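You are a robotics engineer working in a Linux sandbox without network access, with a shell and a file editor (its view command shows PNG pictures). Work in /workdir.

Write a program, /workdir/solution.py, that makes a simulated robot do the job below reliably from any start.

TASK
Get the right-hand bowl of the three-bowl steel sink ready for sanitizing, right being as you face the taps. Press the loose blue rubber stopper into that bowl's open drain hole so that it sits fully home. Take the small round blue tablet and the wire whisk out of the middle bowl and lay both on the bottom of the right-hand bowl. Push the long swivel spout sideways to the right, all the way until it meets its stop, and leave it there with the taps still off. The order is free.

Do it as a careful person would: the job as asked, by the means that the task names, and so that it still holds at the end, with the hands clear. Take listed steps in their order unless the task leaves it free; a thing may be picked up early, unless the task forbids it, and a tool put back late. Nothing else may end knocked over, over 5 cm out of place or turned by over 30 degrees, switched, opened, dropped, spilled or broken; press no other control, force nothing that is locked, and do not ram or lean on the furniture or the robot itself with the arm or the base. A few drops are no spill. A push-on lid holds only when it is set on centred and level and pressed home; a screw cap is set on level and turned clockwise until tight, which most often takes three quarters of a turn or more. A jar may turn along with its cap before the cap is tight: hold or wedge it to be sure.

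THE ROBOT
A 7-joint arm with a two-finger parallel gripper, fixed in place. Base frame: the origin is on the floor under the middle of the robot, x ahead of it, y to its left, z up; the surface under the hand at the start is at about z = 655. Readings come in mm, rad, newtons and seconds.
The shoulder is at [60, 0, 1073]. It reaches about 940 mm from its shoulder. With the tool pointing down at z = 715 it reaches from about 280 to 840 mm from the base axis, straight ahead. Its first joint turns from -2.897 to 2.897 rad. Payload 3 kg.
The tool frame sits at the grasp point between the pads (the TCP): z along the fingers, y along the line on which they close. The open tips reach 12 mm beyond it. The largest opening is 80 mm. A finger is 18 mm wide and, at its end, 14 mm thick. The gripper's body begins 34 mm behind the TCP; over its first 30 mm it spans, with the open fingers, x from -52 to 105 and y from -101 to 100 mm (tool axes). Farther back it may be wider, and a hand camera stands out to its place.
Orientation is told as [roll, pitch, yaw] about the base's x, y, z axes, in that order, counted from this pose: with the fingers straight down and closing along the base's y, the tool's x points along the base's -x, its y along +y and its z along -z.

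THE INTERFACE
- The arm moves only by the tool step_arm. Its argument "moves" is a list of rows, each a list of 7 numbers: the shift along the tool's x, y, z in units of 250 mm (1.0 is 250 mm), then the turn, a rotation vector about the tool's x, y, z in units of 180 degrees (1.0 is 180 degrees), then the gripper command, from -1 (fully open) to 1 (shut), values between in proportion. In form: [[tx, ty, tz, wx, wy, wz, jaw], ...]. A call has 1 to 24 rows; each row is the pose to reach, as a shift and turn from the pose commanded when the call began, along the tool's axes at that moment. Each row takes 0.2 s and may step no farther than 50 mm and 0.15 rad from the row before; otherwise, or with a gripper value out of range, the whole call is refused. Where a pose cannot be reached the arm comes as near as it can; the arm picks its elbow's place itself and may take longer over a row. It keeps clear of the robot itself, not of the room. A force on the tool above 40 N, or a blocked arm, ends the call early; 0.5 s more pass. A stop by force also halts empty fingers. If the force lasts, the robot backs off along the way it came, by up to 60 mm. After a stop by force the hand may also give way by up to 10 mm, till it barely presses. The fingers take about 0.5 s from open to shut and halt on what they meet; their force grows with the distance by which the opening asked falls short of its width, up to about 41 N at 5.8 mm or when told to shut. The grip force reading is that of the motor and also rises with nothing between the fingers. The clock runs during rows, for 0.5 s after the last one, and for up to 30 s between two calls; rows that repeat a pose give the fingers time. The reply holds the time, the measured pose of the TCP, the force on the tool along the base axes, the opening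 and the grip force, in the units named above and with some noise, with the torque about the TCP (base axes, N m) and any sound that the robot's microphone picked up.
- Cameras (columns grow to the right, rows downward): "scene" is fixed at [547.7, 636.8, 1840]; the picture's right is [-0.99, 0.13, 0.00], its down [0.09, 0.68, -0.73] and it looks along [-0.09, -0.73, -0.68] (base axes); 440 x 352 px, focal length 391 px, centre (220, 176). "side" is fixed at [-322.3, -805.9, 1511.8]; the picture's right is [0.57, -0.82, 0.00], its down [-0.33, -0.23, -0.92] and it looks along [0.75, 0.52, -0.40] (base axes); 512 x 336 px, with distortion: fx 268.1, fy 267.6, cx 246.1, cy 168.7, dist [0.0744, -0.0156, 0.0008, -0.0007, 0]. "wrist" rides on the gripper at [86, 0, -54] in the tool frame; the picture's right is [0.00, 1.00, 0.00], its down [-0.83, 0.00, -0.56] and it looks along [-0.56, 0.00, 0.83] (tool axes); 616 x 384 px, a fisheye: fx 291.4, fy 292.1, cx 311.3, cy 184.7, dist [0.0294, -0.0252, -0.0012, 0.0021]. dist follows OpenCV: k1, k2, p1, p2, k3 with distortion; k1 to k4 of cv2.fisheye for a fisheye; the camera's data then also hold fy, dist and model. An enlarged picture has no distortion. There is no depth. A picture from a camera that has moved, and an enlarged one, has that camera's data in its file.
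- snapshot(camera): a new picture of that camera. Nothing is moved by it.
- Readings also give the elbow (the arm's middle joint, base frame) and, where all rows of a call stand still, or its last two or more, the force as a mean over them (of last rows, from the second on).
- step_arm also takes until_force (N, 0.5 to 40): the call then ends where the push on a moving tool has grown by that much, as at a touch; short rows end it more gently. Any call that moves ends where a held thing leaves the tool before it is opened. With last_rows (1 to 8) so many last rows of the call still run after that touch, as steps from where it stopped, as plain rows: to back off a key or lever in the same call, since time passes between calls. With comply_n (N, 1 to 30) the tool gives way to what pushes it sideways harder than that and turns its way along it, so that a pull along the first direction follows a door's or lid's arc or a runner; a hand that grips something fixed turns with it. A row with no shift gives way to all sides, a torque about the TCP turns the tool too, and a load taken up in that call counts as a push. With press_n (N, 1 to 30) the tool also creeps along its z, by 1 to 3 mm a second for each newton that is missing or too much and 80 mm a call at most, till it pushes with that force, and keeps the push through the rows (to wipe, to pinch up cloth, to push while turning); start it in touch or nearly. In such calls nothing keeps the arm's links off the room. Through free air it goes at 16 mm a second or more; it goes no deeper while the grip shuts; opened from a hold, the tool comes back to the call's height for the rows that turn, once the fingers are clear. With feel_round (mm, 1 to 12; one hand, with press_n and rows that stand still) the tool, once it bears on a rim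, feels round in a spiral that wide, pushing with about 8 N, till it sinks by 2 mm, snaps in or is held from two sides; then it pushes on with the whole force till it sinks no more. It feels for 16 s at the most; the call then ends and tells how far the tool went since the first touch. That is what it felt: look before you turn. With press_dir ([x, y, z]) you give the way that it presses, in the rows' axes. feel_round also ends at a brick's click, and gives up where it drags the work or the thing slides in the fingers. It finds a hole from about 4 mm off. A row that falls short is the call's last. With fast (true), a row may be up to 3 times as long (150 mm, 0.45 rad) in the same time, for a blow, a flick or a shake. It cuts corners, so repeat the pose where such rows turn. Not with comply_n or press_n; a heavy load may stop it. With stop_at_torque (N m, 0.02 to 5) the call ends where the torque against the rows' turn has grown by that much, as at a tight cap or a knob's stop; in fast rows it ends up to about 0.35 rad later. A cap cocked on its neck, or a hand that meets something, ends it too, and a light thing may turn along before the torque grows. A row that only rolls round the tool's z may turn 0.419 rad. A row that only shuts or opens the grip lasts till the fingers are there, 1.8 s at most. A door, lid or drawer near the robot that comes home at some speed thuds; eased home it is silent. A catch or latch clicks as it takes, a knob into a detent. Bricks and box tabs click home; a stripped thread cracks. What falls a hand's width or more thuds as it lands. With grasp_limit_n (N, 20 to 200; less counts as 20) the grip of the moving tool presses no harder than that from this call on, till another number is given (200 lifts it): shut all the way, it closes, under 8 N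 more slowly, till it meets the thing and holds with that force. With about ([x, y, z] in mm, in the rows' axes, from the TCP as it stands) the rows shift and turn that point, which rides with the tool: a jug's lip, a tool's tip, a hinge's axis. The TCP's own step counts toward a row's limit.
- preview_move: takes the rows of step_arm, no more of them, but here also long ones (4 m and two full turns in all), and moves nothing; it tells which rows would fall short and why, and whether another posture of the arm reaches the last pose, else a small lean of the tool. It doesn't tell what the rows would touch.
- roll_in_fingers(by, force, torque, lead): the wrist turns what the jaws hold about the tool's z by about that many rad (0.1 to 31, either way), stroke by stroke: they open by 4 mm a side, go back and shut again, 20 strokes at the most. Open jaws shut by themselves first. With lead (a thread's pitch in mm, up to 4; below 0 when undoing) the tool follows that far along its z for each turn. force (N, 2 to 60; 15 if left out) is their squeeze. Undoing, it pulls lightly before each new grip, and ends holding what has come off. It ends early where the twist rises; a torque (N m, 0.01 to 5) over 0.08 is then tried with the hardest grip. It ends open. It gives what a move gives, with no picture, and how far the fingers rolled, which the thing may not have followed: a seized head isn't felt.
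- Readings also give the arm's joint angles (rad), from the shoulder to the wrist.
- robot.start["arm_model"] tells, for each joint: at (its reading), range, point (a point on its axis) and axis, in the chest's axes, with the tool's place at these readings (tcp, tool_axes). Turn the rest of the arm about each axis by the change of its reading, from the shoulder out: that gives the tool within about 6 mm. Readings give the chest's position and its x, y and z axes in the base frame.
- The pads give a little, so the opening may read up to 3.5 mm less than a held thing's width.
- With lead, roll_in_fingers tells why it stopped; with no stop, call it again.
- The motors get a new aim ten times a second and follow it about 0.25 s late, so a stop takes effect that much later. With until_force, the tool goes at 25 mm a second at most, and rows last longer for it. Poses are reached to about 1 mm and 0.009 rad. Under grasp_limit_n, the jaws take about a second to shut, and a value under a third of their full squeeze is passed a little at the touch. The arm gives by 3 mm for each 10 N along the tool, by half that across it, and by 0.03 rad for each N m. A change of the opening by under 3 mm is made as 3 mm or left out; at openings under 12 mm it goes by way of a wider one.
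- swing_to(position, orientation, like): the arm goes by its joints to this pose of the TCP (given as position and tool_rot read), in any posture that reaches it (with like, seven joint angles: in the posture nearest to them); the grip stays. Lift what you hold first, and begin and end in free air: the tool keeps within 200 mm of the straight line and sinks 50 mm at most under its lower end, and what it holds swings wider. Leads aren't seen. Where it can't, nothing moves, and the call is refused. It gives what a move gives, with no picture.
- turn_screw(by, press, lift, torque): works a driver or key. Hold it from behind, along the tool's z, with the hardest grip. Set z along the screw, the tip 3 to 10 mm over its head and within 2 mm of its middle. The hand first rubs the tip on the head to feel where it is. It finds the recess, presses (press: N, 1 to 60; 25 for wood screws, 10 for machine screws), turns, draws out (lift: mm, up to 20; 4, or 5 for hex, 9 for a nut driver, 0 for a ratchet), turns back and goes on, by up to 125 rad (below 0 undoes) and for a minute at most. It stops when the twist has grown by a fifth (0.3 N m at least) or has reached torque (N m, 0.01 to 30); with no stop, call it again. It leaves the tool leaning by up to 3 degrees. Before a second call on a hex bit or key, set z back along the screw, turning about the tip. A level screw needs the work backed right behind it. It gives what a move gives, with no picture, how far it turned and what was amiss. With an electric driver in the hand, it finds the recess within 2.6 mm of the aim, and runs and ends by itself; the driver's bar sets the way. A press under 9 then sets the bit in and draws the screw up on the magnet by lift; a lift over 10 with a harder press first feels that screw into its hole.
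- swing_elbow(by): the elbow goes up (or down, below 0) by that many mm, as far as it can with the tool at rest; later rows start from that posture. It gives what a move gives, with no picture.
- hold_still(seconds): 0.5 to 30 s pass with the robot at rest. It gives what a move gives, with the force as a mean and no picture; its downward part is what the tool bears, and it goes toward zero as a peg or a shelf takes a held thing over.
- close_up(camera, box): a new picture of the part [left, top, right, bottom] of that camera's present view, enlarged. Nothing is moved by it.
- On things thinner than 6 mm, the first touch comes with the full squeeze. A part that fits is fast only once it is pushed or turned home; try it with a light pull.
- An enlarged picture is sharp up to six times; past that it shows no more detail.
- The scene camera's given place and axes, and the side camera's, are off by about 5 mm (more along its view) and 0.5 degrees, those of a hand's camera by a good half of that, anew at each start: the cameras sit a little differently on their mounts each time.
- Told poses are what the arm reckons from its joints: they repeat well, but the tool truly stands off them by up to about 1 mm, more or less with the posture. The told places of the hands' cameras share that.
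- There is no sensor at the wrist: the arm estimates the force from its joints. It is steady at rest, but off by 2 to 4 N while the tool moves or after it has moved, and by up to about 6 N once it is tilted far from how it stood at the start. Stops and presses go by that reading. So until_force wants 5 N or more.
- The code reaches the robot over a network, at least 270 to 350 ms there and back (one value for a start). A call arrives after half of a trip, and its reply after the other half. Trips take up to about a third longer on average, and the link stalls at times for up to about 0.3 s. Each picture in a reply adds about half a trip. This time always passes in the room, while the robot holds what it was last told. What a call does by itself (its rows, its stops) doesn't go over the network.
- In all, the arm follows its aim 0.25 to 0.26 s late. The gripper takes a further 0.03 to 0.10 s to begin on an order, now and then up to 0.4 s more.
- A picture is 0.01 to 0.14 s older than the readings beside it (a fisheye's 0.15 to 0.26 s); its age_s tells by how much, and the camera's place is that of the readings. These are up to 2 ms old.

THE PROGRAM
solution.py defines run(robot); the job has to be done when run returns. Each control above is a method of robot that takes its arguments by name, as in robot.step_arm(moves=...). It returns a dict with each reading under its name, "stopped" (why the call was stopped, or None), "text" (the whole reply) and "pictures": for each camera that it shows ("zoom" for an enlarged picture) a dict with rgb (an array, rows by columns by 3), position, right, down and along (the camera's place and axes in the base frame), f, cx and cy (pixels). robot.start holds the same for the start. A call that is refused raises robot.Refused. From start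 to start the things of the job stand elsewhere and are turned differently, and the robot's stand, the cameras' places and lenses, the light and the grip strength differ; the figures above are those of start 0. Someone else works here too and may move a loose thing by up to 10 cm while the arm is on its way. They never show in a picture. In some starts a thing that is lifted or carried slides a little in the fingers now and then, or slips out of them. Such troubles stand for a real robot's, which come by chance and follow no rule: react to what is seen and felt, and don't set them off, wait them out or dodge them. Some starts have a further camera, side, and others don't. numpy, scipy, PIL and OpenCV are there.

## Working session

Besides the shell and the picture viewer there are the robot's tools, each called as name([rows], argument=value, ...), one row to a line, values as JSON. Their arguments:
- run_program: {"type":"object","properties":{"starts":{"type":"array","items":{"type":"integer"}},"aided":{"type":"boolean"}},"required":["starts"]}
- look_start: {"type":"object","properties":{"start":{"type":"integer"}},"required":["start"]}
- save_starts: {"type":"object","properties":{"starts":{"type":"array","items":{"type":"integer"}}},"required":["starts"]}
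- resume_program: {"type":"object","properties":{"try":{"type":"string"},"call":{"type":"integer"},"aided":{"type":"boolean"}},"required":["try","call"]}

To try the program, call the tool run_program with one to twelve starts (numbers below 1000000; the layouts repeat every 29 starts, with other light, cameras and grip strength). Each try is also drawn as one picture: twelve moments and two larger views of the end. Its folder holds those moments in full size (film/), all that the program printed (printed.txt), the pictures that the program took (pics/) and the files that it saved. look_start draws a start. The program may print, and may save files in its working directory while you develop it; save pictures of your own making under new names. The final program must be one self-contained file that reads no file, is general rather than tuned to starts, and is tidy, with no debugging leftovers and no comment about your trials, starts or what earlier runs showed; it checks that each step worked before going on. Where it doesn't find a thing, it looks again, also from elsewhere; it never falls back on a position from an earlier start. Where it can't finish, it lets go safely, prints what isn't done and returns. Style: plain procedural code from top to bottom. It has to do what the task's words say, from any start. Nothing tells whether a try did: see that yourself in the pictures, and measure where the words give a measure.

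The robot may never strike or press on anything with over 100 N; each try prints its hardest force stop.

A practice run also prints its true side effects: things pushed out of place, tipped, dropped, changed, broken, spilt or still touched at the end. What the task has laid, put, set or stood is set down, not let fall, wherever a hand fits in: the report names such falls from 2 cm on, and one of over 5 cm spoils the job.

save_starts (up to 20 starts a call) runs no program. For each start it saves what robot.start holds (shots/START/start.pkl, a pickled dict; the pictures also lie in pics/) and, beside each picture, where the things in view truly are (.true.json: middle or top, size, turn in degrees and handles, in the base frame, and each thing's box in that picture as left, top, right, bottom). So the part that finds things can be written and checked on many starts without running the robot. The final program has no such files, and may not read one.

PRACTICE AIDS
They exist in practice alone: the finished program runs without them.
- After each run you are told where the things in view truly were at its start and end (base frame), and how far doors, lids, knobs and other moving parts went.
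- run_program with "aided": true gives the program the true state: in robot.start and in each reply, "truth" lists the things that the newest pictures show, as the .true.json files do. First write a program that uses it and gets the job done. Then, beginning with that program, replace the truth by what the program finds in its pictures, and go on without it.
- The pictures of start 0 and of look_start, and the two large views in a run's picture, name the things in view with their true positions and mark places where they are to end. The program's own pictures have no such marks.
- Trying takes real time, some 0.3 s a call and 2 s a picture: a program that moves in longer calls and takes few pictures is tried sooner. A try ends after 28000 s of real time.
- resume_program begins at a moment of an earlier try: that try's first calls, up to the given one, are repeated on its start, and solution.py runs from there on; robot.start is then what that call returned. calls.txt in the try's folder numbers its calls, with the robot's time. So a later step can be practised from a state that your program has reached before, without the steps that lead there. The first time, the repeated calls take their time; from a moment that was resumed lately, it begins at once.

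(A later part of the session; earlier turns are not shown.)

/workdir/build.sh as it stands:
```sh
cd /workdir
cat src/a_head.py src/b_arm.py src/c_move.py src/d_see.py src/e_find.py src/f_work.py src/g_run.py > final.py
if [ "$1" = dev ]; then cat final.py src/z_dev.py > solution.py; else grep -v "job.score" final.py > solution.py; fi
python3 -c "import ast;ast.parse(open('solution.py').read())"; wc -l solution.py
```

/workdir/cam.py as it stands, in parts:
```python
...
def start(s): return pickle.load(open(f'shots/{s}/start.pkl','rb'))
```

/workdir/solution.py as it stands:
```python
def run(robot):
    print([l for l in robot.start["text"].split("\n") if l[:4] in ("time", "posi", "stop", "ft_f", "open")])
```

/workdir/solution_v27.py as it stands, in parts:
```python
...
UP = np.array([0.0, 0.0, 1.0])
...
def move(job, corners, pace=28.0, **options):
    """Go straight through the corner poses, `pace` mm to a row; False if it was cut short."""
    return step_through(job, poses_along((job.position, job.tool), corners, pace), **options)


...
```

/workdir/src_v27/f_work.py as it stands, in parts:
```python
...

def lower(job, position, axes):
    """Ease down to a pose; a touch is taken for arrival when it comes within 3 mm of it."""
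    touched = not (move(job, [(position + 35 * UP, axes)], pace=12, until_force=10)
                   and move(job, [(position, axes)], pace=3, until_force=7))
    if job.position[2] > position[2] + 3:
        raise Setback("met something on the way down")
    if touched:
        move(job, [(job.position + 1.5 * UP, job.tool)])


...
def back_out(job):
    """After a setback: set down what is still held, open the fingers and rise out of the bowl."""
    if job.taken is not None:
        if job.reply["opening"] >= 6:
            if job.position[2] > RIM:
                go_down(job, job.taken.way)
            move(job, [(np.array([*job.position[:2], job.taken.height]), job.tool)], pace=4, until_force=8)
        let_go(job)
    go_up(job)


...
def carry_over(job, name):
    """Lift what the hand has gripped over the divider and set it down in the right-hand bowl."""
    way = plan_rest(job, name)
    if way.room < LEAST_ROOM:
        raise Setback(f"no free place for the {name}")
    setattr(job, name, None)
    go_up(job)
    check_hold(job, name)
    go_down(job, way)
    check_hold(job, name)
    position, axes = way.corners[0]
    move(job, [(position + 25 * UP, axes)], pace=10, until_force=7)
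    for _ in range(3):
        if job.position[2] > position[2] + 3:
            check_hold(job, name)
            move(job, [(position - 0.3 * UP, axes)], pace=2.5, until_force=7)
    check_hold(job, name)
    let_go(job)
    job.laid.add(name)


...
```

resume_program(try="042_start223", call=47)

```text
start 223: the program ran to its end; ended at 125 s after 0 calls; force stops 1, the hardest at 40 N; side effects: none; picture: runs/045_start223/film.png
truly, at the start (base frame, mm): sink stopper middle [738.0, 340.0, 681.0], turned 29.0 degrees; sanitize sink drain top [720.0, 137.0, 639.0], turned -45.0 degrees; sanitizer tablet middle [461.0, 294.0, 660.0], turned 127.0 degrees; sanitize sink top [720.0, 137.0, 655.0], turned -45.0 degrees; whisk middle [307.0, 551.0, 682.0], turned -137.0 degrees; sink spout middle [396.0, 625.0, 1142.0], turned to -45.0 degrees (shut -52.0, open 52.0)
truly, at the end (base frame, mm): sink stopper middle [718.0, 136.0, 665.0], turned 28.0 degrees; sanitize sink drain top [720.0, 137.0, 639.0], turned -45.0 degrees; sanitizer tablet middle [461.0, 294.0, 660.0], turned 127.0 degrees; sanitize sink top [720.0, 137.0, 655.0], turned -45.0 degrees; whisk middle [307.0, 551.0, 682.0], turned -137.0 degrees; sink spout middle [396.0, 625.0, 1142.0], turned to -45.0 degrees (shut -52.0, open 52.0)
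truly, parts that move: sink spout turns from -52 (shut) to 52 (open) degrees: -45 at the start, -45 to -45 on the way, -45 at the end; cold tap turns from 0 (shut) to 90 (open) degrees: 0 at the start, 0 to 0 on the way, 0 at the end; hot tap turns from 0 (shut) to 90 (open) degrees: 0 at the start, 0 to 0 on the way, 0 at the end
['time: 124.8', 'position: [718.2, 135.9, 769.5]', 'ft_force: [-1.1, 0.0, 0.0]', 'opening: 0.0', 'stops so far: 1, the hardest at 40 N']
```

resume_program(try="042_start215", call=61)

```text
start 215: the program ran to its end; ended at 157 s after 0 calls; force stops 1, the hardest at 40 N; side effects: sanitizer tablet is still touched; picture: runs/046_start215/film.png
truly, at the start (base frame, mm): sink stopper middle [610.0, -380.0, 681.0], turned 92.0 degrees; sanitize sink drain top [456.0, -462.0, 639.0], turned -90.0 degrees; sanitizer tablet middle [287.0, -81.0, 660.0], turned 37.0 degrees; sanitize sink top [456.0, -462.0, 655.0], turned -90.0 degrees; whisk middle [579.0, 55.0, 682.0], turned 83.0 degrees; sink spout middle [572.0, 111.0, 1142.0], turned to -45.0 degrees (shut -52.0, open 52.0); pot soap knob middle [695.0, 426.0, 1375.0], turned to 0.0 degrees (shut 0.0, open 90.0)
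truly, at the end (base frame, mm): sink stopper middle [456.0, -462.0, 665.0], turned 91.0 degrees; sanitize sink drain top [456.0, -462.0, 639.0], turned -90.0 degrees; sanitizer tablet middle [287.0, -82.0, 731.0], turned 37.0 degrees; sanitize sink top [456.0, -462.0, 655.0], turned -90.0 degrees; whisk middle [579.0, 55.0, 682.0], turned 83.0 degrees; sink spout middle [572.0, 111.0, 1142.0], turned to -45.0 degrees (shut -52.0, open 52.0); sink stopper middle [456.0, 0.0, 665.0], turned -70.0 degrees
truly, parts that move: sink spout turns from -52 (shut) to 52 (open) degrees: -45 at the start, -45 to -45 on the way, -45 at the end; pot soap knob turns from 0 (shut) to 90 (open) degrees: 0 at the start, 0 to 0 on the way, 0 at the end; presoak button slides from 0 (shut) to 4 (open) mm: -0 at the start, -0 to -0 on the way, -0 at the end; cold tap turns from 0 (shut) to 90 (open) degrees: 0 at the start, 0 to 0 on the way, 0 at the end; hot tap turns from 0 (shut) to 90 (open) degrees: 0 at the start, 0 to 0 on the way, 0 at the end
['time: 156.4', 'position: [284.5, -82.4, 741.8]', 'ft_force: [-2.0, 0.6, -2.3]', 'opening: 21.6', 'stops so far: 1, the hardest at 40 N']
```

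resume_program(try="042_start215", call=70)

```text
start 215: the program ran to its end; ended at 178 s after 0 calls; force stops 0; side effects: none; picture: runs/047_start215/film.png
truly, at the start (base frame, mm): sink stopper middle [610.0, -380.0, 681.0], turned 92.0 degrees; sanitize sink drain top [456.0, -462.0, 639.0], turned -90.0 degrees; sanitizer tablet middle [287.0, -81.0, 660.0], turned 37.0 degrees; sanitize sink top [456.0, -462.0, 655.0], turned -90.0 degrees; whisk middle [579.0, 55.0, 682.0], turned 83.0 degrees; sink spout middle [572.0, 111.0, 1142.0], turned to -45.0 degrees (shut -52.0, open 52.0); pot soap knob middle [695.0, 426.0, 1375.0], turned to 0.0 degrees (shut 0.0, open 90.0)
truly, at the end (base frame, mm): sink stopper middle [456.0, -462.0, 665.0], turned 91.0 degrees; sanitize sink drain top [456.0, -462.0, 639.0], turned -90.0 degrees; sanitizer tablet middle [344.0, -458.0, 660.0], turned -1.0 degrees; sanitize sink top [456.0, -462.0, 655.0], turned -90.0 degrees; whisk middle [579.0, 55.0, 682.0], turned 83.0 degrees; sink spout middle [572.0, 111.0, 1142.0], turned to -45.0 degrees (shut -52.0, open 52.0)
truly, parts that move: sink spout turns from -52 (shut) to 52 (open) degrees: -45 at the start, -45 to -45 on the way, -45 at the end; pot soap knob turns from 0 (shut) to 90 (open) degrees: 0 at the start, 0 to 0 on the way, 0 at the end; cold tap turns from 0 (shut) to 90 (open) degrees: 0 at the start, 0 to 0 on the way, 0 at the end; hot tap turns from 0 (shut) to 90 (open) degrees: 0 at the start, 0 to 0 on the way, 0 at the end; presoak button slides from 0 (shut) to 4 (open) mm: -0 at the start, -0 to -0 on the way, -0 at the end
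['time: 177.5', 'position: [342.4, -456.8, 673.9]', 'ft_force: [0.9, 1.6, -0.2]', 'opening: 38.5', 'stops so far: 1, the hardest at 40 N']
```

resume_program(try="042_start220", call=66)

```text
start 220: the program ran to its end; ended at 167 s after 0 calls; force stops 1, the hardest at 40 N; side effects: none; picture: runs/048_start220/film.png
truly, at the start (base frame, mm): sink stopper middle [395.0, -410.0, 681.0], turned 173.0 degrees; sanitize sink drain top [506.0, -462.0, 639.0], turned -90.0 degrees; sanitizer tablet middle [447.0, -83.0, 660.0], turned -33.0 degrees; sanitize sink top [506.0, -462.0, 655.0], turned -90.0 degrees; whisk middle [625.0, -3.0, 682.0], turned 86.0 degrees; sink spout middle [622.0, 111.0, 1142.0], turned to -45.0 degrees (shut -52.0, open 52.0)
truly, at the end (base frame, mm): sink stopper middle [506.0, -462.0, 665.0], turned 172.0 degrees; sanitize sink drain top [506.0, -462.0, 639.0], turned -90.0 degrees; sanitizer tablet middle [617.0, -470.0, 660.0], turned 116.0 degrees; sanitize sink top [506.0, -462.0, 655.0], turned -90.0 degrees; whisk middle [625.0, -3.0, 682.0], turned 86.0 degrees; sink spout middle [622.0, 111.0, 1142.0], turned to -45.0 degrees (shut -52.0, open 52.0)
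truly, parts that move: sink spout turns from -52 (shut) to 52 (open) degrees: -45 at the start, -45 to -45 on the way, -45 at the end; cold tap turns from 0 (shut) to 90 (open) degrees: 0 at the start, 0 to 0 on the way, 0 at the end; hot tap turns from 0 (shut) to 90 (open) degrees: 0 at the start, 0 to 0 on the way, 0 at the end
['time: 167.2', 'position: [616.8, -470.1, 669.6]', 'ft_force: [-0.3, -0.7, 0.5]', 'opening: 37.7', 'stops so far: 1, the hardest at 40 N']
```

resume_program(try="042_start220", call=56)

```text
start 220: the program ran to its end; ended at 140 s after 0 calls; force stops 1, the hardest at 40 N; side effects: none; picture: runs/049_start220/film.png
truly, at the start (base frame, mm): sink stopper middle [395.0, -410.0, 681.0], turned 173.0 degrees; sanitize sink drain top [506.0, -462.0, 639.0], turned -90.0 degrees; sanitizer tablet middle [447.0, -83.0, 660.0], turned -33.0 degrees; sanitize sink top [506.0, -462.0, 655.0], turned -90.0 degrees; whisk middle [625.0, -3.0, 682.0], turned 86.0 degrees; sink spout middle [622.0, 111.0, 1142.0], turned to -45.0 degrees (shut -52.0, open 52.0)
truly, at the end (base frame, mm): sink stopper middle [506.0, -462.0, 665.0], turned 172.0 degrees; sanitizer tablet middle [447.0, -83.0, 660.0], turned -33.0 degrees; sanitize sink top [506.0, -462.0, 655.0], turned -90.0 degrees; whisk middle [625.0, -3.0, 682.0], turned 86.0 degrees; sink spout middle [622.0, 111.0, 1142.0], turned to -45.0 degrees (shut -52.0, open 52.0); sink stopper middle [506.0, 0.0, 665.0], turned -70.0 degrees
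truly, parts that move: sink spout turns from -52 (shut) to 52 (open) degrees: -45 at the start, -45 to -45 on the way, -45 at the end; cold tap turns from 0 (shut) to 90 (open) degrees: 0 at the start, 0 to 0 on the way, 0 at the end; hot tap turns from 0 (shut) to 90 (open) degrees: 0 at the start, 0 to 0 on the way, 0 at the end
['time: 140.3', 'position: [447.5, -80.8, 667.8]', 'ft_force: [-1.0, -2.2, 0.1]', 'opening: 38.8', 'stops so far: 1, the hardest at 40 N', 'stopped in row 12: the force on the tool passed its limit at 40 N (the readings are from after the stop); the commanded pose is now the measured one']
```

```bash
cd /workdir && python3 - <<'E'
def sub(f,a,b):
    s=open(f).read(); assert s.count(a)==1,(f,a,s.count(a)); open(f,'w').write(s.replace(a,b))
sub('src/f_work.py','''def lower(job, position, axes):
    """Ease down to a pose; a touch is taken for arrival when it comes within 3 mm of it."""
    touched = not (move(job, [(position + 35 * UP, axes)], pace=12, until_force=10)
                   and move(job, [(position, axes)], pace=3, until_force=7))
''','''def ease_down(job, position, axes):
    """Come down slowly to a pose close over the bottom, creeping at the last; False at a touch."""
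    return (move(job, [(position + 3 * UP, axes)], pace=2.7, until_force=7)
            and move(job, [(position, axes)], pace=0.4, until_force=7))


def lower(job, position, axes):
    """Lower the empty hand to a pose; a touch is taken for arrival when it comes within 3 mm of it."""
    touched = not (move(job, [(position + 35 * UP, axes)], pace=12, until_force=10) and ease_down(job, position, axes))
''')
sub('src/f_work.py','move(job, [(job.position + 1.5 * UP, job.tool)])','move(job, [(job.position + 0.8 * UP, job.tool)])')
sub('src/f_work.py','move(job, [(position - 0.3 * UP, axes)], pace=2.5, until_force=7)','ease_down(job, position - 0.3 * UP, axes)')
sub('src/f_work.py','move(job, [(np.array([*job.position[:2], job.taken.height]), job.tool)], pace=4, until_force=8)','ease_down(job, np.array([*job.position[:2], job.taken.height]), job.tool)')
E
sh build.sh; awk 'length>120' solution.py; diff solution_v27.py solution.py
```

```text
1401 solution.py
947a948,953
> def ease_down(job, position, axes):
>     """Come down slowly to a pose close over the bottom, creeping at the last; False at a touch."""
>     return (move(job, [(position + 3 * UP, axes)], pace=2.7, until_force=7)
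>             and move(job, [(position, axes)], pace=0.4, until_force=7))
> 
> 
949,951c955,956
<     """Ease down to a pose; a touch is taken for arrival when it comes within 3 mm of it."""
<     touched = not (move(job, [(position + 35 * UP, axes)], pace=12, until_force=10)
<                    and move(job, [(position, axes)], pace=3, until_force=7))
---
>     """Lower the empty hand to a pose; a touch is taken for arrival when it comes within 3 mm of it."""
>     touched = not (move(job, [(position + 35 * UP, axes)], pace=12, until_force=10) and ease_down(job, position, axes))
955c960
<         move(job, [(job.position + 1.5 * UP, job.tool)])
---
>         move(job, [(job.position + 0.8 * UP, job.tool)])
983c988
<             move(job, [(np.array([*job.position[:2], job.taken.height]), job.tool)], pace=4, until_force=8)
---
>             ease_down(job, np.array([*job.position[:2], job.taken.height]), job.tool)
1015c1020
<             move(job, [(position - 0.3 * UP, axes)], pace=2.5, until_force=7)
---
>             ease_down(job, position - 0.3 * UP, axes)
```

run_program(starts=[203,204,205,206,207,208,209,210,211,212,213,214])

```text
start 203: the program ran to its end; ended at 366 s after 144 calls; force stops 0; side effects: none; picture: runs/050_start203/film.png
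truly, at the start (base frame, mm): sink stopper middle [630.0, -342.0, 681.0], turned -168.0 degrees; sanitize sink drain top [556.0, -462.0, 639.0], turned -90.0 degrees; sanitizer tablet middle [441.0, -86.0, 660.0], turned -74.0 degrees; sanitize sink top [556.0, -462.0, 655.0], turned -90.0 degrees; whisk middle [709.0, 3.0, 682.0], turned 89.0 degrees; sink spout middle [672.0, 111.0, 1142.0], turned to -45.0 degrees (shut -52.0, open 52.0)
truly, at the end (base frame, mm): sink stopper middle [557.0, -462.0, 665.0], turned -171.0 degrees; sanitize sink drain top [556.0, -462.0, 639.0], turned -90.0 degrees; sanitizer tablet middle [548.0, -571.0, 660.0], turned -153.0 degrees; sanitize sink top [556.0, -462.0, 655.0], turned -90.0 degrees; whisk middle [465.0, -475.0, 680.0], turned 92.0 degrees; sink spout middle [679.0, -143.0, 1142.0], turned to 52.0 degrees (shut -52.0, open 52.0); cold tap middle [788.0, -133.0, 1057.0], turned to 0.0 degrees (shut 0.0, open 90.0)
truly, parts that move: sink spout turns from -52 (shut) to 52 (open) degrees: -45 at the start, -45 to 52 on the way, 52 at the end; cold tap turns from 0 (shut) to 90 (open) degrees: 0 at the start, 0 to 0 on the way, 0 at the end; hot tap turns from 0 (shut) to 90 (open) degrees: 0 at the start, 0 to 0 on the way, 0 at the end; presoak button slides from 0 (shut) to 4 (open) mm: -0 at the start, -0 to -0 on the way, -0 at the end; pot soap knob turns from 0 (shut) to 90 (open) degrees: 0 at the start, 0 to 0 on the way, 0 at the end
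All done.

start 204: the program ran to its end; ended at 343 s after 127 calls; force stops 0; side effects: none; picture: runs/050_start204/film.png
truly, at the start (base frame, mm): sink stopper middle [684.0, -480.0, 681.0], turned -176.0 degrees; sanitize sink drain top [506.0, -512.0, 639.0], turned -90.0 degrees; sanitizer tablet middle [493.0, -189.0, 660.0], turned 113.0 degrees; sanitize sink top [506.0, -512.0, 655.0], turned -90.0 degrees; whisk middle [638.0, -9.0, 682.0], turned 80.0 degrees; sink spout middle [622.0, 62.0, 1142.0], turned to -45.0 degrees (shut -52.0, open 52.0)
truly, at the end (base frame, mm): sink stopper middle [507.0, -514.0, 665.0], turned -177.0 degrees; sanitize sink drain top [506.0, -512.0, 639.0], turned -90.0 degrees; sanitizer tablet middle [412.0, -570.0, 660.0], turned -107.0 degrees; sanitize sink top [506.0, -512.0, 655.0], turned -90.0 degrees; whisk middle [583.0, -570.0, 682.0], turned -127.0 degrees; sink spout middle [629.0, -193.0, 1142.0], turned to 52.0 degrees (shut -52.0, open 52.0)
truly, parts that move: sink spout turns from -52 (shut) to 52 (open) degrees: -45 at the start, -45 to 52 on the way, 52 at the end; cold tap turns from 0 (shut) to 90 (open) degrees: 0 at the start, 0 to 0 on the way, 0 at the end; hot tap turns from 0 (shut) to 90 (open) degrees: 0 at the start, 0 to 0 on the way, 0 at the end; presoak button slides from 0 (shut) to 4 (open) mm: -0 at the start, -0 to -0 on the way, -0 at the end; pot soap knob turns from 0 (shut) to 90 (open) degrees: 0 at the start, 0 to 0 on the way, 0 at the end
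All done.

start 205: the program ran to its end; ended at 334 s after 129 calls; force stops 0; side effects: none; picture: runs/050_start205/film.png
truly, at the start (base frame, mm): sink stopper middle [481.0, -560.0, 681.0], turned -50.0 degrees; sanitize sink drain top [606.0, -412.0, 639.0], turned -90.0 degrees; sanitizer tablet middle [572.0, -75.0, 660.0], turned 63.0 degrees; sanitize sink top [606.0, -412.0, 655.0], turned -90.0 degrees; whisk middle [703.0, 159.0, 682.0], turned -2.0 degrees; sink spout middle [722.0, 162.0, 1142.0], turned to -45.0 degrees (shut -52.0, open 52.0)
truly, at the end (base frame, mm): sink stopper middle [608.0, -413.0, 665.0], turned 57.0 degrees; sanitize sink drain top [606.0, -412.0, 639.0], turned -90.0 degrees; sanitizer tablet middle [563.0, -514.0, 660.0], turned 61.0 degrees; sanitize sink top [606.0, -412.0, 655.0], turned -90.0 degrees; whisk middle [539.0, -344.0, 682.0], turned 28.0 degrees; sink spout middle [729.0, -93.0, 1142.0], turned to 52.0 degrees (shut -52.0, open 52.0)
truly, parts that move: sink spout turns from -52 (shut) to 52 (open) degrees: -45 at the start, -45 to 52 on the way, 52 at the end; cold tap turns from 0 (shut) to 90 (open) degrees: 0 at the start, 0 to 0 on the way, 0 at the end; hot tap turns from 0 (shut) to 90 (open) degrees: 0 at the start, 0 to 0 on the way, 0 at the end; presoak button slides from 0 (shut) to 4 (open) mm: -0 at the start, -0 to -0 on the way, -0 at the end; pot soap knob turns from 0 (shut) to 90 (open) degrees: 0 at the start, 0 to 0 on the way, 0 at the end
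All done.

start 206: the program ran to its end; ended at 395 s after 145 calls; force stops 1, the hardest at 40 N; side effects: none; picture: runs/050_start206/film.png
truly, at the start (base frame, mm): sink stopper middle [431.0, -543.0, 681.0], turned -119.0 degrees; sanitize sink drain top [556.0, -412.0, 639.0], turned -90.0 degrees; sanitizer tablet middle [456.0, -7.0, 660.0], turned 127.0 degrees; sanitize sink top [556.0, -412.0, 655.0], turned -90.0 degrees; whisk middle [644.0, 184.0, 682.0], turned -165.0 degrees; sink spout middle [672.0, 162.0, 1142.0], turned to -45.0 degrees (shut -52.0, open 52.0)
truly, at the end (base frame, mm): sink stopper middle [556.0, -413.0, 665.0], turned -165.0 degrees; sanitize sink drain top [556.0, -412.0, 639.0], turned -90.0 degrees; sanitizer tablet middle [659.0, -442.0, 660.0], turned -79.0 degrees; sanitize sink top [556.0, -412.0, 655.0], turned -90.0 degrees; whisk middle [505.0, -487.0, 682.0], turned -29.0 degrees; sink spout middle [679.0, -93.0, 1142.0], turned to 52.0 degrees (shut -52.0, open 52.0)
truly, parts that move: sink spout turns from -52 (shut) to 52 (open) degrees: -45 at the start, -45 to 52 on the way, 52 at the end; cold tap turns from 0 (shut) to 90 (open) degrees: 0 at the start, 0 to 0 on the way, 0 at the end; hot tap turns from 0 (shut) to 90 (open) degrees: 0 at the start, 0 to 0 on the way, 0 at the end; presoak button slides from 0 (shut) to 4 (open) mm: -0 at the start, -0 to -0 on the way, -0 at the end; pot soap knob turns from 0 (shut) to 90 (open) degrees: 0 at the start, 0 to 0 on the way, 0 at the end
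Setback: stopped on the way up (stopped in row 2: the force on the tool passed its limit at 40 N (the readings are from after the stop); the commanded pose is now the measured one)
All done.

start 207: the program ran to its end; ended at 334 s after 129 calls; force stops 0; side effects: none; picture: runs/050_start207/film.png
truly, at the start (base frame, mm): sink stopper middle [739.0, -501.0, 681.0], turned 170.0 degrees; sanitize sink drain top [556.0, -462.0, 639.0], turned -90.0 degrees; sanitizer tablet middle [456.0, 1.0, 660.0], turned 106.0 degrees; sanitize sink top [556.0, -462.0, 655.0], turned -90.0 degrees; whisk middle [634.0, 75.0, 682.0], turned -90.0 degrees; sink spout middle [672.0, 112.0, 1142.0], turned to -45.0 degrees (shut -52.0, open 52.0)
truly, at the end (base frame, mm): sink stopper middle [557.0, -463.0, 665.0], turned 178.0 degrees; sanitize sink drain top [556.0, -462.0, 639.0], turned -90.0 degrees; sanitizer tablet middle [557.0, -575.0, 660.0], turned 48.0 degrees; sanitize sink top [556.0, -462.0, 655.0], turned -90.0 degrees; whisk middle [637.0, -424.0, 682.0], turned 118.0 degrees; sink spout middle [679.0, -143.0, 1142.0], turned to 52.0 degrees (shut -52.0, open 52.0)
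truly, parts that move: sink spout turns from -52 (shut) to 52 (open) degrees: -45 at the start, -45 to 52 on the way, 52 at the end; cold tap turns from 0 (shut) to 90 (open) degrees: 0 at the start, 0 to 0 on the way, 0 at the end; hot tap turns from 0 (shut) to 90 (open) degrees: 0 at the start, 0 to 0 on the way, 0 at the end; presoak button slides from 0 (shut) to 4 (open) mm: -0 at the start, -0 to -0 on the way, -0 at the end; pot soap knob turns from 0 (shut) to 90 (open) degrees: 0 at the start, 0 to 0 on the way, 0 at the end
All done.

start 208: the program ran to its end; ended at 369 s after 143 calls; force stops 0; side effects: none; picture: runs/050_start208/film.png
truly, at the start (base frame, mm): sink stopper middle [684.0, -73.0, 681.0], turned 142.0 degrees; sanitize sink drain top [720.0, 66.0, 639.0], turned -45.0 degrees; sanitizer tablet middle [326.0, 245.0, 660.0], turned -41.0 degrees; sanitize sink top [720.0, 66.0, 655.0], turned -45.0 degrees; whisk middle [396.0, 501.0, 682.0], turned -45.0 degrees; sink spout middle [396.0, 554.0, 1142.0], turned to -45.0 degrees (shut -52.0, open 52.0)
truly, at the end (base frame, mm): sink stopper middle [720.0, 67.0, 665.0], turned 143.0 degrees; sanitize sink drain top [720.0, 66.0, 639.0], turned -45.0 degrees; sanitizer tablet middle [690.0, -42.0, 660.0], turned -151.0 degrees; sanitize sink top [720.0, 66.0, 655.0], turned -45.0 degrees; whisk middle [751.0, 150.0, 682.0], turned 166.0 degrees; sink spout middle [581.0, 379.0, 1142.0], turned to 52.0 degrees (shut -52.0, open 52.0)
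truly, parts that move: sink spout turns from -52 (shut) to 52 (open) degrees: -45 at the start, -45 to 52 on the way, 52 at the end; hot tap turns from 0 (shut) to 90 (open) degrees: 0 at the start, 0 to 0 on the way, 0 at the end; cold tap turns from 0 (shut) to 90 (open) degrees: 0 at the start, 0 to 0 on the way, 0 at the end; presoak button slides from 0 (shut) to 4 (open) mm: -0 at the start, -0 to -0 on the way, -0 at the end; pot soap knob turns from 0 (shut) to 90 (open) degrees: 0 at the start, 0 to 0 on the way, 0 at the end
Setback: the fingers missed the plug (opening 0 mm)
All done.

start 209: the program ran to its end; ended at 370 s after 141 calls; force stops 0; side effects: none; picture: runs/050_start209/film.png
truly, at the start (base frame, mm): sink stopper middle [614.0, 218.0, 681.0], turned 134.0 degrees; sanitize sink drain top [720.0, 137.0, 639.0], turned -45.0 degrees; sanitizer tablet middle [285.0, 299.0, 660.0], turned 175.0 degrees; sanitize sink top [720.0, 137.0, 655.0], turned -45.0 degrees; whisk middle [322.0, 573.0, 682.0], turned -127.0 degrees; sink spout middle [396.0, 625.0, 1142.0], turned to -45.0 degrees (shut -52.0, open 52.0)
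truly, at the end (base frame, mm): sink stopper middle [721.0, 137.0, 665.0], turned 134.0 degrees; sanitize sink drain top [720.0, 137.0, 639.0], turned -45.0 degrees; sanitizer tablet middle [646.0, 57.0, 660.0], turned 134.0 degrees; sanitize sink top [720.0, 137.0, 655.0], turned -45.0 degrees; whisk middle [754.0, 46.0, 682.0], turned 22.0 degrees; sink spout middle [581.0, 450.0, 1142.0], turned to 52.0 degrees (shut -52.0, open 52.0); hot tap middle [481.0, 704.0, 1057.0], turned to 0.0 degrees (shut 0.0, open 90.0); cold tap middle [651.0, 534.0, 1057.0], turned to 0.0 degrees (shut 0.0, open 90.0)
truly, parts that move: sink spout turns from -52 (shut) to 52 (open) degrees: -45 at the start, -45 to 52 on the way, 52 at the end; cold tap turns from 0 (shut) to 90 (open) degrees: 0 at the start, 0 to 0 on the way, 0 at the end; hot tap turns from 0 (shut) to 90 (open) degrees: 0 at the start, 0 to 0 on the way, 0 at the end; presoak button slides from 0 (shut) to 4 (open) mm: -0 at the start, -0 to -0 on the way, -0 at the end; pot soap knob turns from 0 (shut) to 90 (open) degrees: 0 at the start, 0 to 0 on the way, 0 at the end
All done.

start 210: the program ran to its end; ended at 349 s after 128 calls; force stops 0; side effects: none; picture: runs/050_start210/film.png
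truly, at the start (base frame, mm): sink stopper middle [149.0, -774.0, 681.0], turned 19.0 degrees; sanitize sink drain top [-4.0, -720.0, 639.0], turned -135.0 degrees; sanitizer tablet middle [156.0, -489.0, 660.0], turned -145.0 degrees; sanitize sink top [-4.0, -720.0, 655.0], turned -135.0 degrees; whisk middle [425.0, -491.0, 682.0], turned 30.0 degrees; sink spout middle [483.0, -396.0, 1142.0], turned to -45.0 degrees (shut -52.0, open 52.0)
truly, at the end (base frame, mm): sink stopper middle [-4.0, -722.0, 665.0], turned 18.0 degrees; sanitize sink drain top [-4.0, -720.0, 639.0], turned -135.0 degrees; sanitizer tablet middle [-5.0, -612.0, 660.0], turned 37.0 degrees; sanitize sink top [-4.0, -720.0, 655.0], turned -135.0 degrees; whisk middle [-90.0, -737.0, 682.0], turned -75.0 degrees; sink spout middle [308.0, -581.0, 1142.0], turned to 52.0 degrees (shut -52.0, open 52.0); cold tap middle [392.0, -651.0, 1057.0], turned to 0.0 degrees (shut 0.0, open 90.0); hot tap middle [563.0, -481.0, 1057.0], turned to 0.0 degrees (shut 0.0, open 90.0)
truly, parts that move: sink spout turns from -52 (shut) to 52 (open) degrees: -45 at the start, -45 to 52 on the way, 52 at the end; cold tap turns from 0 (shut) to 90 (open) degrees: 0 at the start, 0 to 0 on the way, 0 at the end; hot tap turns from 0 (shut) to 90 (open) degrees: 0 at the start, 0 to 0 on the way, 0 at the end
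All done.

start 211: the program ran to its end; ended at 333 s after 124 calls; force stops 0; side effects: none; picture: runs/050_start211/film.png
truly, at the start (base frame, mm): sink stopper middle [223.0, -716.0, 681.0], turned 98.0 degrees; sanitize sink drain top [31.0, -684.0, 639.0], turned -135.0 degrees; sanitizer tablet middle [259.0, -371.0, 660.0], turned 57.0 degrees; sanitize sink top [31.0, -684.0, 655.0], turned -135.0 degrees; whisk middle [487.0, -436.0, 682.0], turned 37.0 degrees; sink spout middle [519.0, -361.0, 1142.0], turned to -45.0 degrees (shut -52.0, open 52.0)
truly, at the end (base frame, mm): sink stopper middle [31.0, -685.0, 665.0], turned 98.0 degrees; sanitize sink drain top [31.0, -684.0, 639.0], turned -135.0 degrees; sanitizer tablet middle [-71.0, -652.0, 660.0], turned -160.0 degrees; sanitize sink top [31.0, -684.0, 655.0], turned -135.0 degrees; whisk middle [131.0, -686.0, 682.0], turned 105.0 degrees; sink spout middle [344.0, -546.0, 1142.0], turned to 52.0 degrees (shut -52.0, open 52.0)
truly, parts that move: sink spout turns from -52 (shut) to 52 (open) degrees: -45 at the start, -45 to 52 on the way, 52 at the end; cold tap turns from 0 (shut) to 90 (open) degrees: 0 at the start, 0 to 0 on the way, 0 at the end; hot tap turns from 0 (shut) to 90 (open) degrees: 0 at the start, 0 to 0 on the way, 0 at the end; presoak button slides from 0 (shut) to 4 (open) mm: -0 at the start, -0 to -0 on the way, -0 at the end; pot soap knob turns from 0 (shut) to 90 (open) degrees: 0 at the start, 0 to 0 on the way, 0 at the end
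All done.

start 212: the program ran to its end; ended at 338 s after 131 calls; force stops 0; side effects: none; picture: runs/050_start212/film.png
truly, at the start (base frame, mm): sink stopper middle [108.0, -826.0, 681.0], turned -95.0 degrees; sanitize sink drain top [31.0, -684.0, 639.0], turned -135.0 degrees; sanitizer tablet middle [263.0, -277.0, 660.0], turned -154.0 degrees; sanitize sink top [31.0, -684.0, 655.0], turned -135.0 degrees; whisk middle [467.0, -430.0, 682.0], turned -132.0 degrees; sink spout middle [519.0, -361.0, 1142.0], turned to -45.0 degrees (shut -52.0, open 52.0)
truly, at the end (base frame, mm): sink stopper middle [32.0, -683.0, 665.0], turned -94.0 degrees; sanitize sink drain top [31.0, -684.0, 639.0], turned -135.0 degrees; sanitizer tablet middle [-75.0, -645.0, 660.0], turned 117.0 degrees; sanitize sink top [31.0, -684.0, 655.0], turned -135.0 degrees; whisk middle [43.0, -589.0, 682.0], turned -18.0 degrees; sink spout middle [344.0, -546.0, 1142.0], turned to 52.0 degrees (shut -52.0, open 52.0)
truly, parts that move: sink spout turns from -52 (shut) to 52 (open) degrees: -45 at the start, -45 to 52 on the way, 52 at the end; cold tap turns from 0 (shut) to 90 (open) degrees: 0 at the start, 0 to 0 on the way, 0 at the end; hot tap turns from 0 (shut) to 90 (open) degrees: 0 at the start, 0 to 0 on the way, 0 at the end; presoak button slides from 0 (shut) to 4 (open) mm: -0 at the start, -0 to -0 on the way, -0 at the end; pot soap knob turns from 0 (shut) to 90 (open) degrees: 0 at the start, 0 to 0 on the way, 0 at the end
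Setback: the plug does not show from close by
All done.

start 213: the program ran to its end; ended at 462 s after 175 calls; force stops 0; side effects: none; picture: runs/050_start213/film.png
truly, at the start (base frame, mm): sink stopper middle [743.0, 74.0, 681.0], turned 30.0 degrees; sanitize sink drain top [791.0, 137.0, 639.0], turned -45.0 degrees; sanitizer tablet middle [632.0, 379.0, 660.0], turned 20.0 degrees; sanitize sink top [791.0, 137.0, 655.0], turned -45.0 degrees; whisk middle [446.0, 620.0, 682.0], turned -137.0 degrees; sink spout middle [467.0, 625.0, 1142.0], turned to -45.0 degrees (shut -52.0, open 52.0)
truly, at the end (base frame, mm): sink stopper middle [791.0, 136.0, 665.0], turned 27.0 degrees; sanitize sink drain top [791.0, 137.0, 639.0], turned -45.0 degrees; sanitizer tablet middle [682.0, 165.0, 660.0], turned -154.0 degrees; sanitize sink top [791.0, 137.0, 655.0], turned -45.0 degrees; whisk middle [765.0, 51.0, 681.0], turned 161.0 degrees; sink spout middle [652.0, 450.0, 1142.0], turned to 52.0 degrees (shut -52.0, open 52.0); hot tap middle [551.0, 704.0, 1057.0], turned to 0.0 degrees (shut 0.0, open 90.0)
truly, parts that move: sink spout turns from -52 (shut) to 52 (open) degrees: -45 at the start, -45 to 52 on the way, 52 at the end; cold tap turns from 0 (shut) to 90 (open) degrees: 0 at the start, 0 to 0 on the way, 0 at the end; hot tap turns from 0 (shut) to 90 (open) degrees: 0 at the start, 0 to 0 on the way, 0 at the end; presoak button slides from 0 (shut) to 4 (open) mm: -0 at the start, -0 to -0 on the way, -0 at the end; pot soap knob turns from 0 (shut) to 90 (open) degrees: 0 at the start, 0 to 0 on the way, 0 at the end
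Setback: met something on the way down
Setback: stopped on the way up (stopped in row 5: the held thing left the tool; the commanded pose is now the measured one)
All done.

start 214: the program ran to its end; ended at 388 s after 139 calls; force stops 0; side effects: none; picture: runs/050_start214/film.png
truly, at the start (base frame, mm): sink stopper middle [772.0, -450.0, 681.0], turned 138.0 degrees; sanitize sink drain top [606.0, -412.0, 639.0], turned -90.0 degrees; sanitizer tablet middle [698.0, -68.0, 660.0], turned 4.0 degrees; sanitize sink top [606.0, -412.0, 655.0], turned -90.0 degrees; whisk middle [799.0, 20.0, 682.0], turned -108.0 degrees; sink spout middle [722.0, 162.0, 1142.0], turned to -45.0 degrees (shut -52.0, open 52.0)
truly, at the end (base frame, mm): sink stopper middle [607.0, -413.0, 665.0], turned 146.0 degrees; sanitize sink drain top [606.0, -412.0, 639.0], turned -90.0 degrees; sanitizer tablet middle [506.0, -369.0, 660.0], turned 164.0 degrees; sanitize sink top [606.0, -412.0, 655.0], turned -90.0 degrees; whisk middle [494.0, -464.0, 682.0], turned 125.0 degrees; sink spout middle [729.0, -93.0, 1142.0], turned to 52.0 degrees (shut -52.0, open 52.0); hot tap middle [838.0, 158.0, 1057.0], turned to 0.0 degrees (shut 0.0, open 90.0); cold tap middle [838.0, -83.0, 1057.0], turned to 0.0 degrees (shut 0.0, open 90.0)
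truly, parts that move: sink spout turns from -52 (shut) to 52 (open) degrees: -45 at the start, -45 to 52 on the way, 52 at the end; cold tap turns from 0 (shut) to 90 (open) degrees: 0 at the start, 0 to 0 on the way, 0 at the end; hot tap turns from 0 (shut) to 90 (open) degrees: 0 at the start, 0 to 0 on the way, 0 at the end; presoak button slides from 0 (shut) to 4 (open) mm: -0 at the start, -0 to -0 on the way, -0 at the end; pot soap knob turns from 0 (shut) to 90 (open) degrees: 0 at the start, 0 to 0 on the way, 0 at the end
All done.
```

```bash
cd /workdir && awk '{printf "%s:%s:%s ", $1,$2,substr($4,1,2)}' runs/050_start206/calls.txt; cp solution.py solution_v28.py; cp -r src src_v28
```

```text
1:6.8:sw 2:9.1:st 3:9.5:cl 4:10.1:sn 5:13.0:sw 6:15.3:sw 7:16.7:st 8:17.2:cl 9:17.9:cl 10:22.3:sw 11:25.3:st 12:25.7:cl 13:28.1:st 14:30.7:st 15:35.3:sw 16:38.5:sw 17:41.4:st 18:41.8:cl 19:44.4:st 20:46.9:st 21:49.1:sw 22:50.6:st 23:51.0:cl 24:57.5:sw 25:60.8:sw 26:64.3:st 27:64.8:cl 28:67.8:st 29:71.1:st 30:73.7:st 31:75.4:st 32:82.9:st 33:85.8:st 34:89.7:st 35:91.5:st 36:93.8:st 37:97.1:st 38:99.3:sw 39:101.0:st 40:101.4:cl 41:106.2:sw 42:109.2:st 43:111.0:st 44:114.3:st 45:116.4:st 46:117.8:st 47:120.0:st 48:123.1:st 49:125.8:sw 50:128.2:sw 51:130.1:st 52:130.5:sn 53:134.0:sw 54:135.6:st 55:136.0:cl 56:141.6:sw 57:145.0:st 58:145.4:cl 59:148.0:st 60:151.3:st 61:153.9:st 62:156.1:st 63:160.0:st 64:163.4:st 65:167.0:sw 66:170.6:sw 67:174.0:st 68:176.6:st 69:179.4:st 70:182.3:st 71:183.8:st 72:186.0:st 73:189.5:st 74:192.4:sw 75:194.1:st 76:194.5:cl 77:198.4:sw 78:200.2:sw 79:201.7:st 80:202.0:cl 81:209.2:sw 82:213.1:st 83:215.4:st 84:218.7:st 85:221.4:st 86:227.2:st 87:229.9:st 88:231.0:st 89:233.2:st 90:238.0:st 91:241.3:sw 92:244.2:sw 93:246.2:st 94:246.6:cl 95:252.2:sw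 96:255.2:sw 97:259.0:st 98:259.4:cl 99:262.6:st 100:265.9:st 101:268.6:st 102:270.3:st 103:274.4:st 104:279.2:st 105:282.4:sw 106:285.6:sw 107:288.7:st 108:291.4:st 109:294.1:st 110:296.4:st 111:298.1:st 112:300.5:st 113:303.7:st 114:307.3:sw 115:309.2:st 116:309.6:cl 117:314.0:sw 118:317.2:sw 119:318.7:st 120:319.1:sn 121:322.3:st 122:325.9:sw 123:329.4:st 124:335.1:st 125:340.8:st 126:346.6:st 127:349.1:st 128:354.8:st 129:357.6:st 130:359.9:st 131:362.4:st 132:366.7:sw 133:370.0:sw 134:371.9:st 135:372.3:sn 136:375.9:sw 137:377.6:sw 138:380.1:sw 139:382.5:st 140:382.9:cl 141:387.9:sw 142:389.6:sw 143:391.7:sw 144:394.0:st 145:394.5:sn 
```

```bash
cd /workdir && cat > solution.py <<'E'
def run(robot):
    print([l for l in robot.start["text"].split("\n") if l[:4] in ("time", "posi", "stop", "ft_f", "open")])
E
```

```text
(no output)
```

resume_program(try="050_start206", call=45)

```text
start 206: the program ran to its end; ended at 117 s after 0 calls; force stops 0; side effects: sanitize stopper does not stay where it was left; picture: runs/051_start206/film.png
truly, at the start (base frame, mm): sink stopper middle [431.0, -543.0, 681.0], turned -119.0 degrees; sanitize sink drain top [556.0, -412.0, 639.0], turned -90.0 degrees; sanitizer tablet middle [456.0, -7.0, 660.0], turned 127.0 degrees; sanitize sink top [556.0, -412.0, 655.0], turned -90.0 degrees; whisk middle [644.0, 184.0, 682.0], turned -165.0 degrees; sink spout middle [672.0, 162.0, 1142.0], turned to -45.0 degrees (shut -52.0, open 52.0)
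truly, at the end (base frame, mm): sink stopper middle [556.0, -413.0, 663.0], turned -165.0 degrees; sanitize sink drain top [556.0, -412.0, 639.0], turned -90.0 degrees; sanitizer tablet middle [456.0, -7.0, 660.0], turned 127.0 degrees; sanitize sink top [556.0, -412.0, 655.0], turned -90.0 degrees; whisk middle [644.0, 184.0, 682.0], turned -165.0 degrees; sink spout middle [672.0, 162.0, 1142.0], turned to -45.0 degrees (shut -52.0, open 52.0)
truly, parts that move: sink spout turns from -52 (shut) to 52 (open) degrees: -45 at the start, -45 to -45 on the way, -45 at the end; cold tap turns from 0 (shut) to 90 (open) degrees: 0 at the start, 0 to 0 on the way, 0 at the end; hot tap turns from 0 (shut) to 90 (open) degrees: 0 at the start, 0 to 0 on the way, 0 at the end; presoak button slides from 0 (shut) to 4 (open) mm: -0 at the start, -0 to -0 on the way, -0 at the end
['time: 116.4', 'position: [553.8, -413.2, 699.8]', 'ft_force: [-0.3, -1.4, 1.9]', 'opening: 0.0']
```

```bash
cd /workdir && sh build.sh && diff solution.py solution_v28.py && wc -l solution.py && python3 -c "import ast;ast.parse(open('solution.py').read());print('ok')" && head -60 solution.py
```

```text
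1401 solution.py
1401 solution.py
ok
"""Ready the right-hand bowl of a three-bowl sink for sanitizing.

The sink is found in the pictures, and all work is done in its own frame: the origin is on the
room's floor under the right-hand drain, u points to the taps, v to the left and z up (mm, rad).
Every move is first played through on a model of the arm and of the sink with its fittings.
"""
from types import SimpleNamespace

import cv2
import numpy as np
from scipy.optimize import least_squares
from scipy.spatial.transform import Rotation

# The sink.
BOTTOM, GRATE, RIM = 655.0, 639.0, 892.0
HALF = np.array([245.0, 219.0])
RIGHT, MIDDLE = np.array([[0.0, 0.0], [0.0, 462.0]])
PIVOT = np.array([232.0, 450.0])
SPOUT = np.array([[0.0, 1010.0], [0.0, 1076.0], [188.0, 1181.0], [322.0, 1186.0], [336.0, 1140.0]])
SPOUT_TRAVEL = np.radians([54.0, -50.0])
BOXES = np.array([
    [[-315, -305, 0], [-245, 1230, 892]],       # front wall
    [[-315, -305, 0], [-276, 1230, 936]],       # front roll
    [[-315, -305, 0], [280, -219, 892]],        # right wall
    [[-315, -305, 0], [280, -255, 936]],        # right roll
    [[-245, 219, 0], [245, 243, 892]],          # divider
    [[-245, 681, 0], [245, 705, 892]],          # divider
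    [[245, -305, 0], [400, 1230, 892]],         # back wall
    [[270, -305, 0], [400, 1230, 1120]],        # backsplash
    [[355, -900, 0], [900, 1500, 2500]],        # wall behind
    [[-800, -900, 0], [400, -370, 2500]],       # wall to the right
    [[208, 280, 980], [280, 620, 1075]],        # taps
    [[130, -380, 1170], [360, -175, 1600]],     # presoak dispenser
    [[125, -260, 1055], [280, -175, 1180]],     # its hose
    [[130, 830, 770], [360, 960, 1600]],        # soap dispenser and its tubes
    [[-425, -120, 0], [-380, -72, 1190]],       # mop handle
], float)

# The loose things.
TABLET_RADIUS, TABLET_HEIGHT = 11.5, 11.0
PLUG_RADIUS, PLUG_DISC, PLUG_HEIGHT, KNOB_RADIUS, KNOB_EDGE = 41.0, 11.0, 52.0, 14.0, 49.0
HANDLE_END = -19.0
# Along the whisk from its middle: the least, the best and the greatest distance for a grip on these parts.
HANDLE, WIRES = (-100.0, -55.0, -47.0), (85.0, 98.0, 112.0)
# Along the whisk from its middle: distance, height of its axis as it lies, and radius.
WHISK = np.array([[-134, 11, 10], [-40, 16, 10], [0, 19, 10], [40, 22, 21], [80, 26, 28], [118, 27, 26]], float)
# Along the whisk from its middle: distance and half the width of its outline.
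WHISK_OUTLINE = np.array([[-133, 10.5], [-22, 10.5], [-17, 5], [0, 7], [20, 11], [60, 21], [80, 24.5], [98, 26],
                          [120, 23], [135, 14], [144, 0]])

# The arm: link offsets and twists, the sense and zero of each joint, and balls that cover its links.
LINKS = [(0, 0, 0), (0, 0, -1), (0, 316, 1), (82.5, 0, 1), (-82.5, 384, -1), (0, 0, 1), (88, 0, 1)]
SENSE = np.array([1, 1, 1, -1, 1, -1, 1.0])
ZERO = np.array([0, 0, 0, 0, 0, np.pi, np.pi / 4])
FLANGE_TO_TCP = 207.0
STRAIGHT_ELBOW = 0.467
CHAINS = [
    (1, (0, -80, 0), (0, -170, 0), 60, 2), (2, (0, 0, -110), (30, 0, -50), 58, 2),
    (2, (82, 20, 0), (82, 60, 0), 55, 2), (3, (0, 0, 20), (0, 0, 60), 55, 2),
    (3, (-50, 50, 15), (-82, 100, 0), 58, 2), (4, (0, 0, -250), (0, 0, -215), 58, 2),
```

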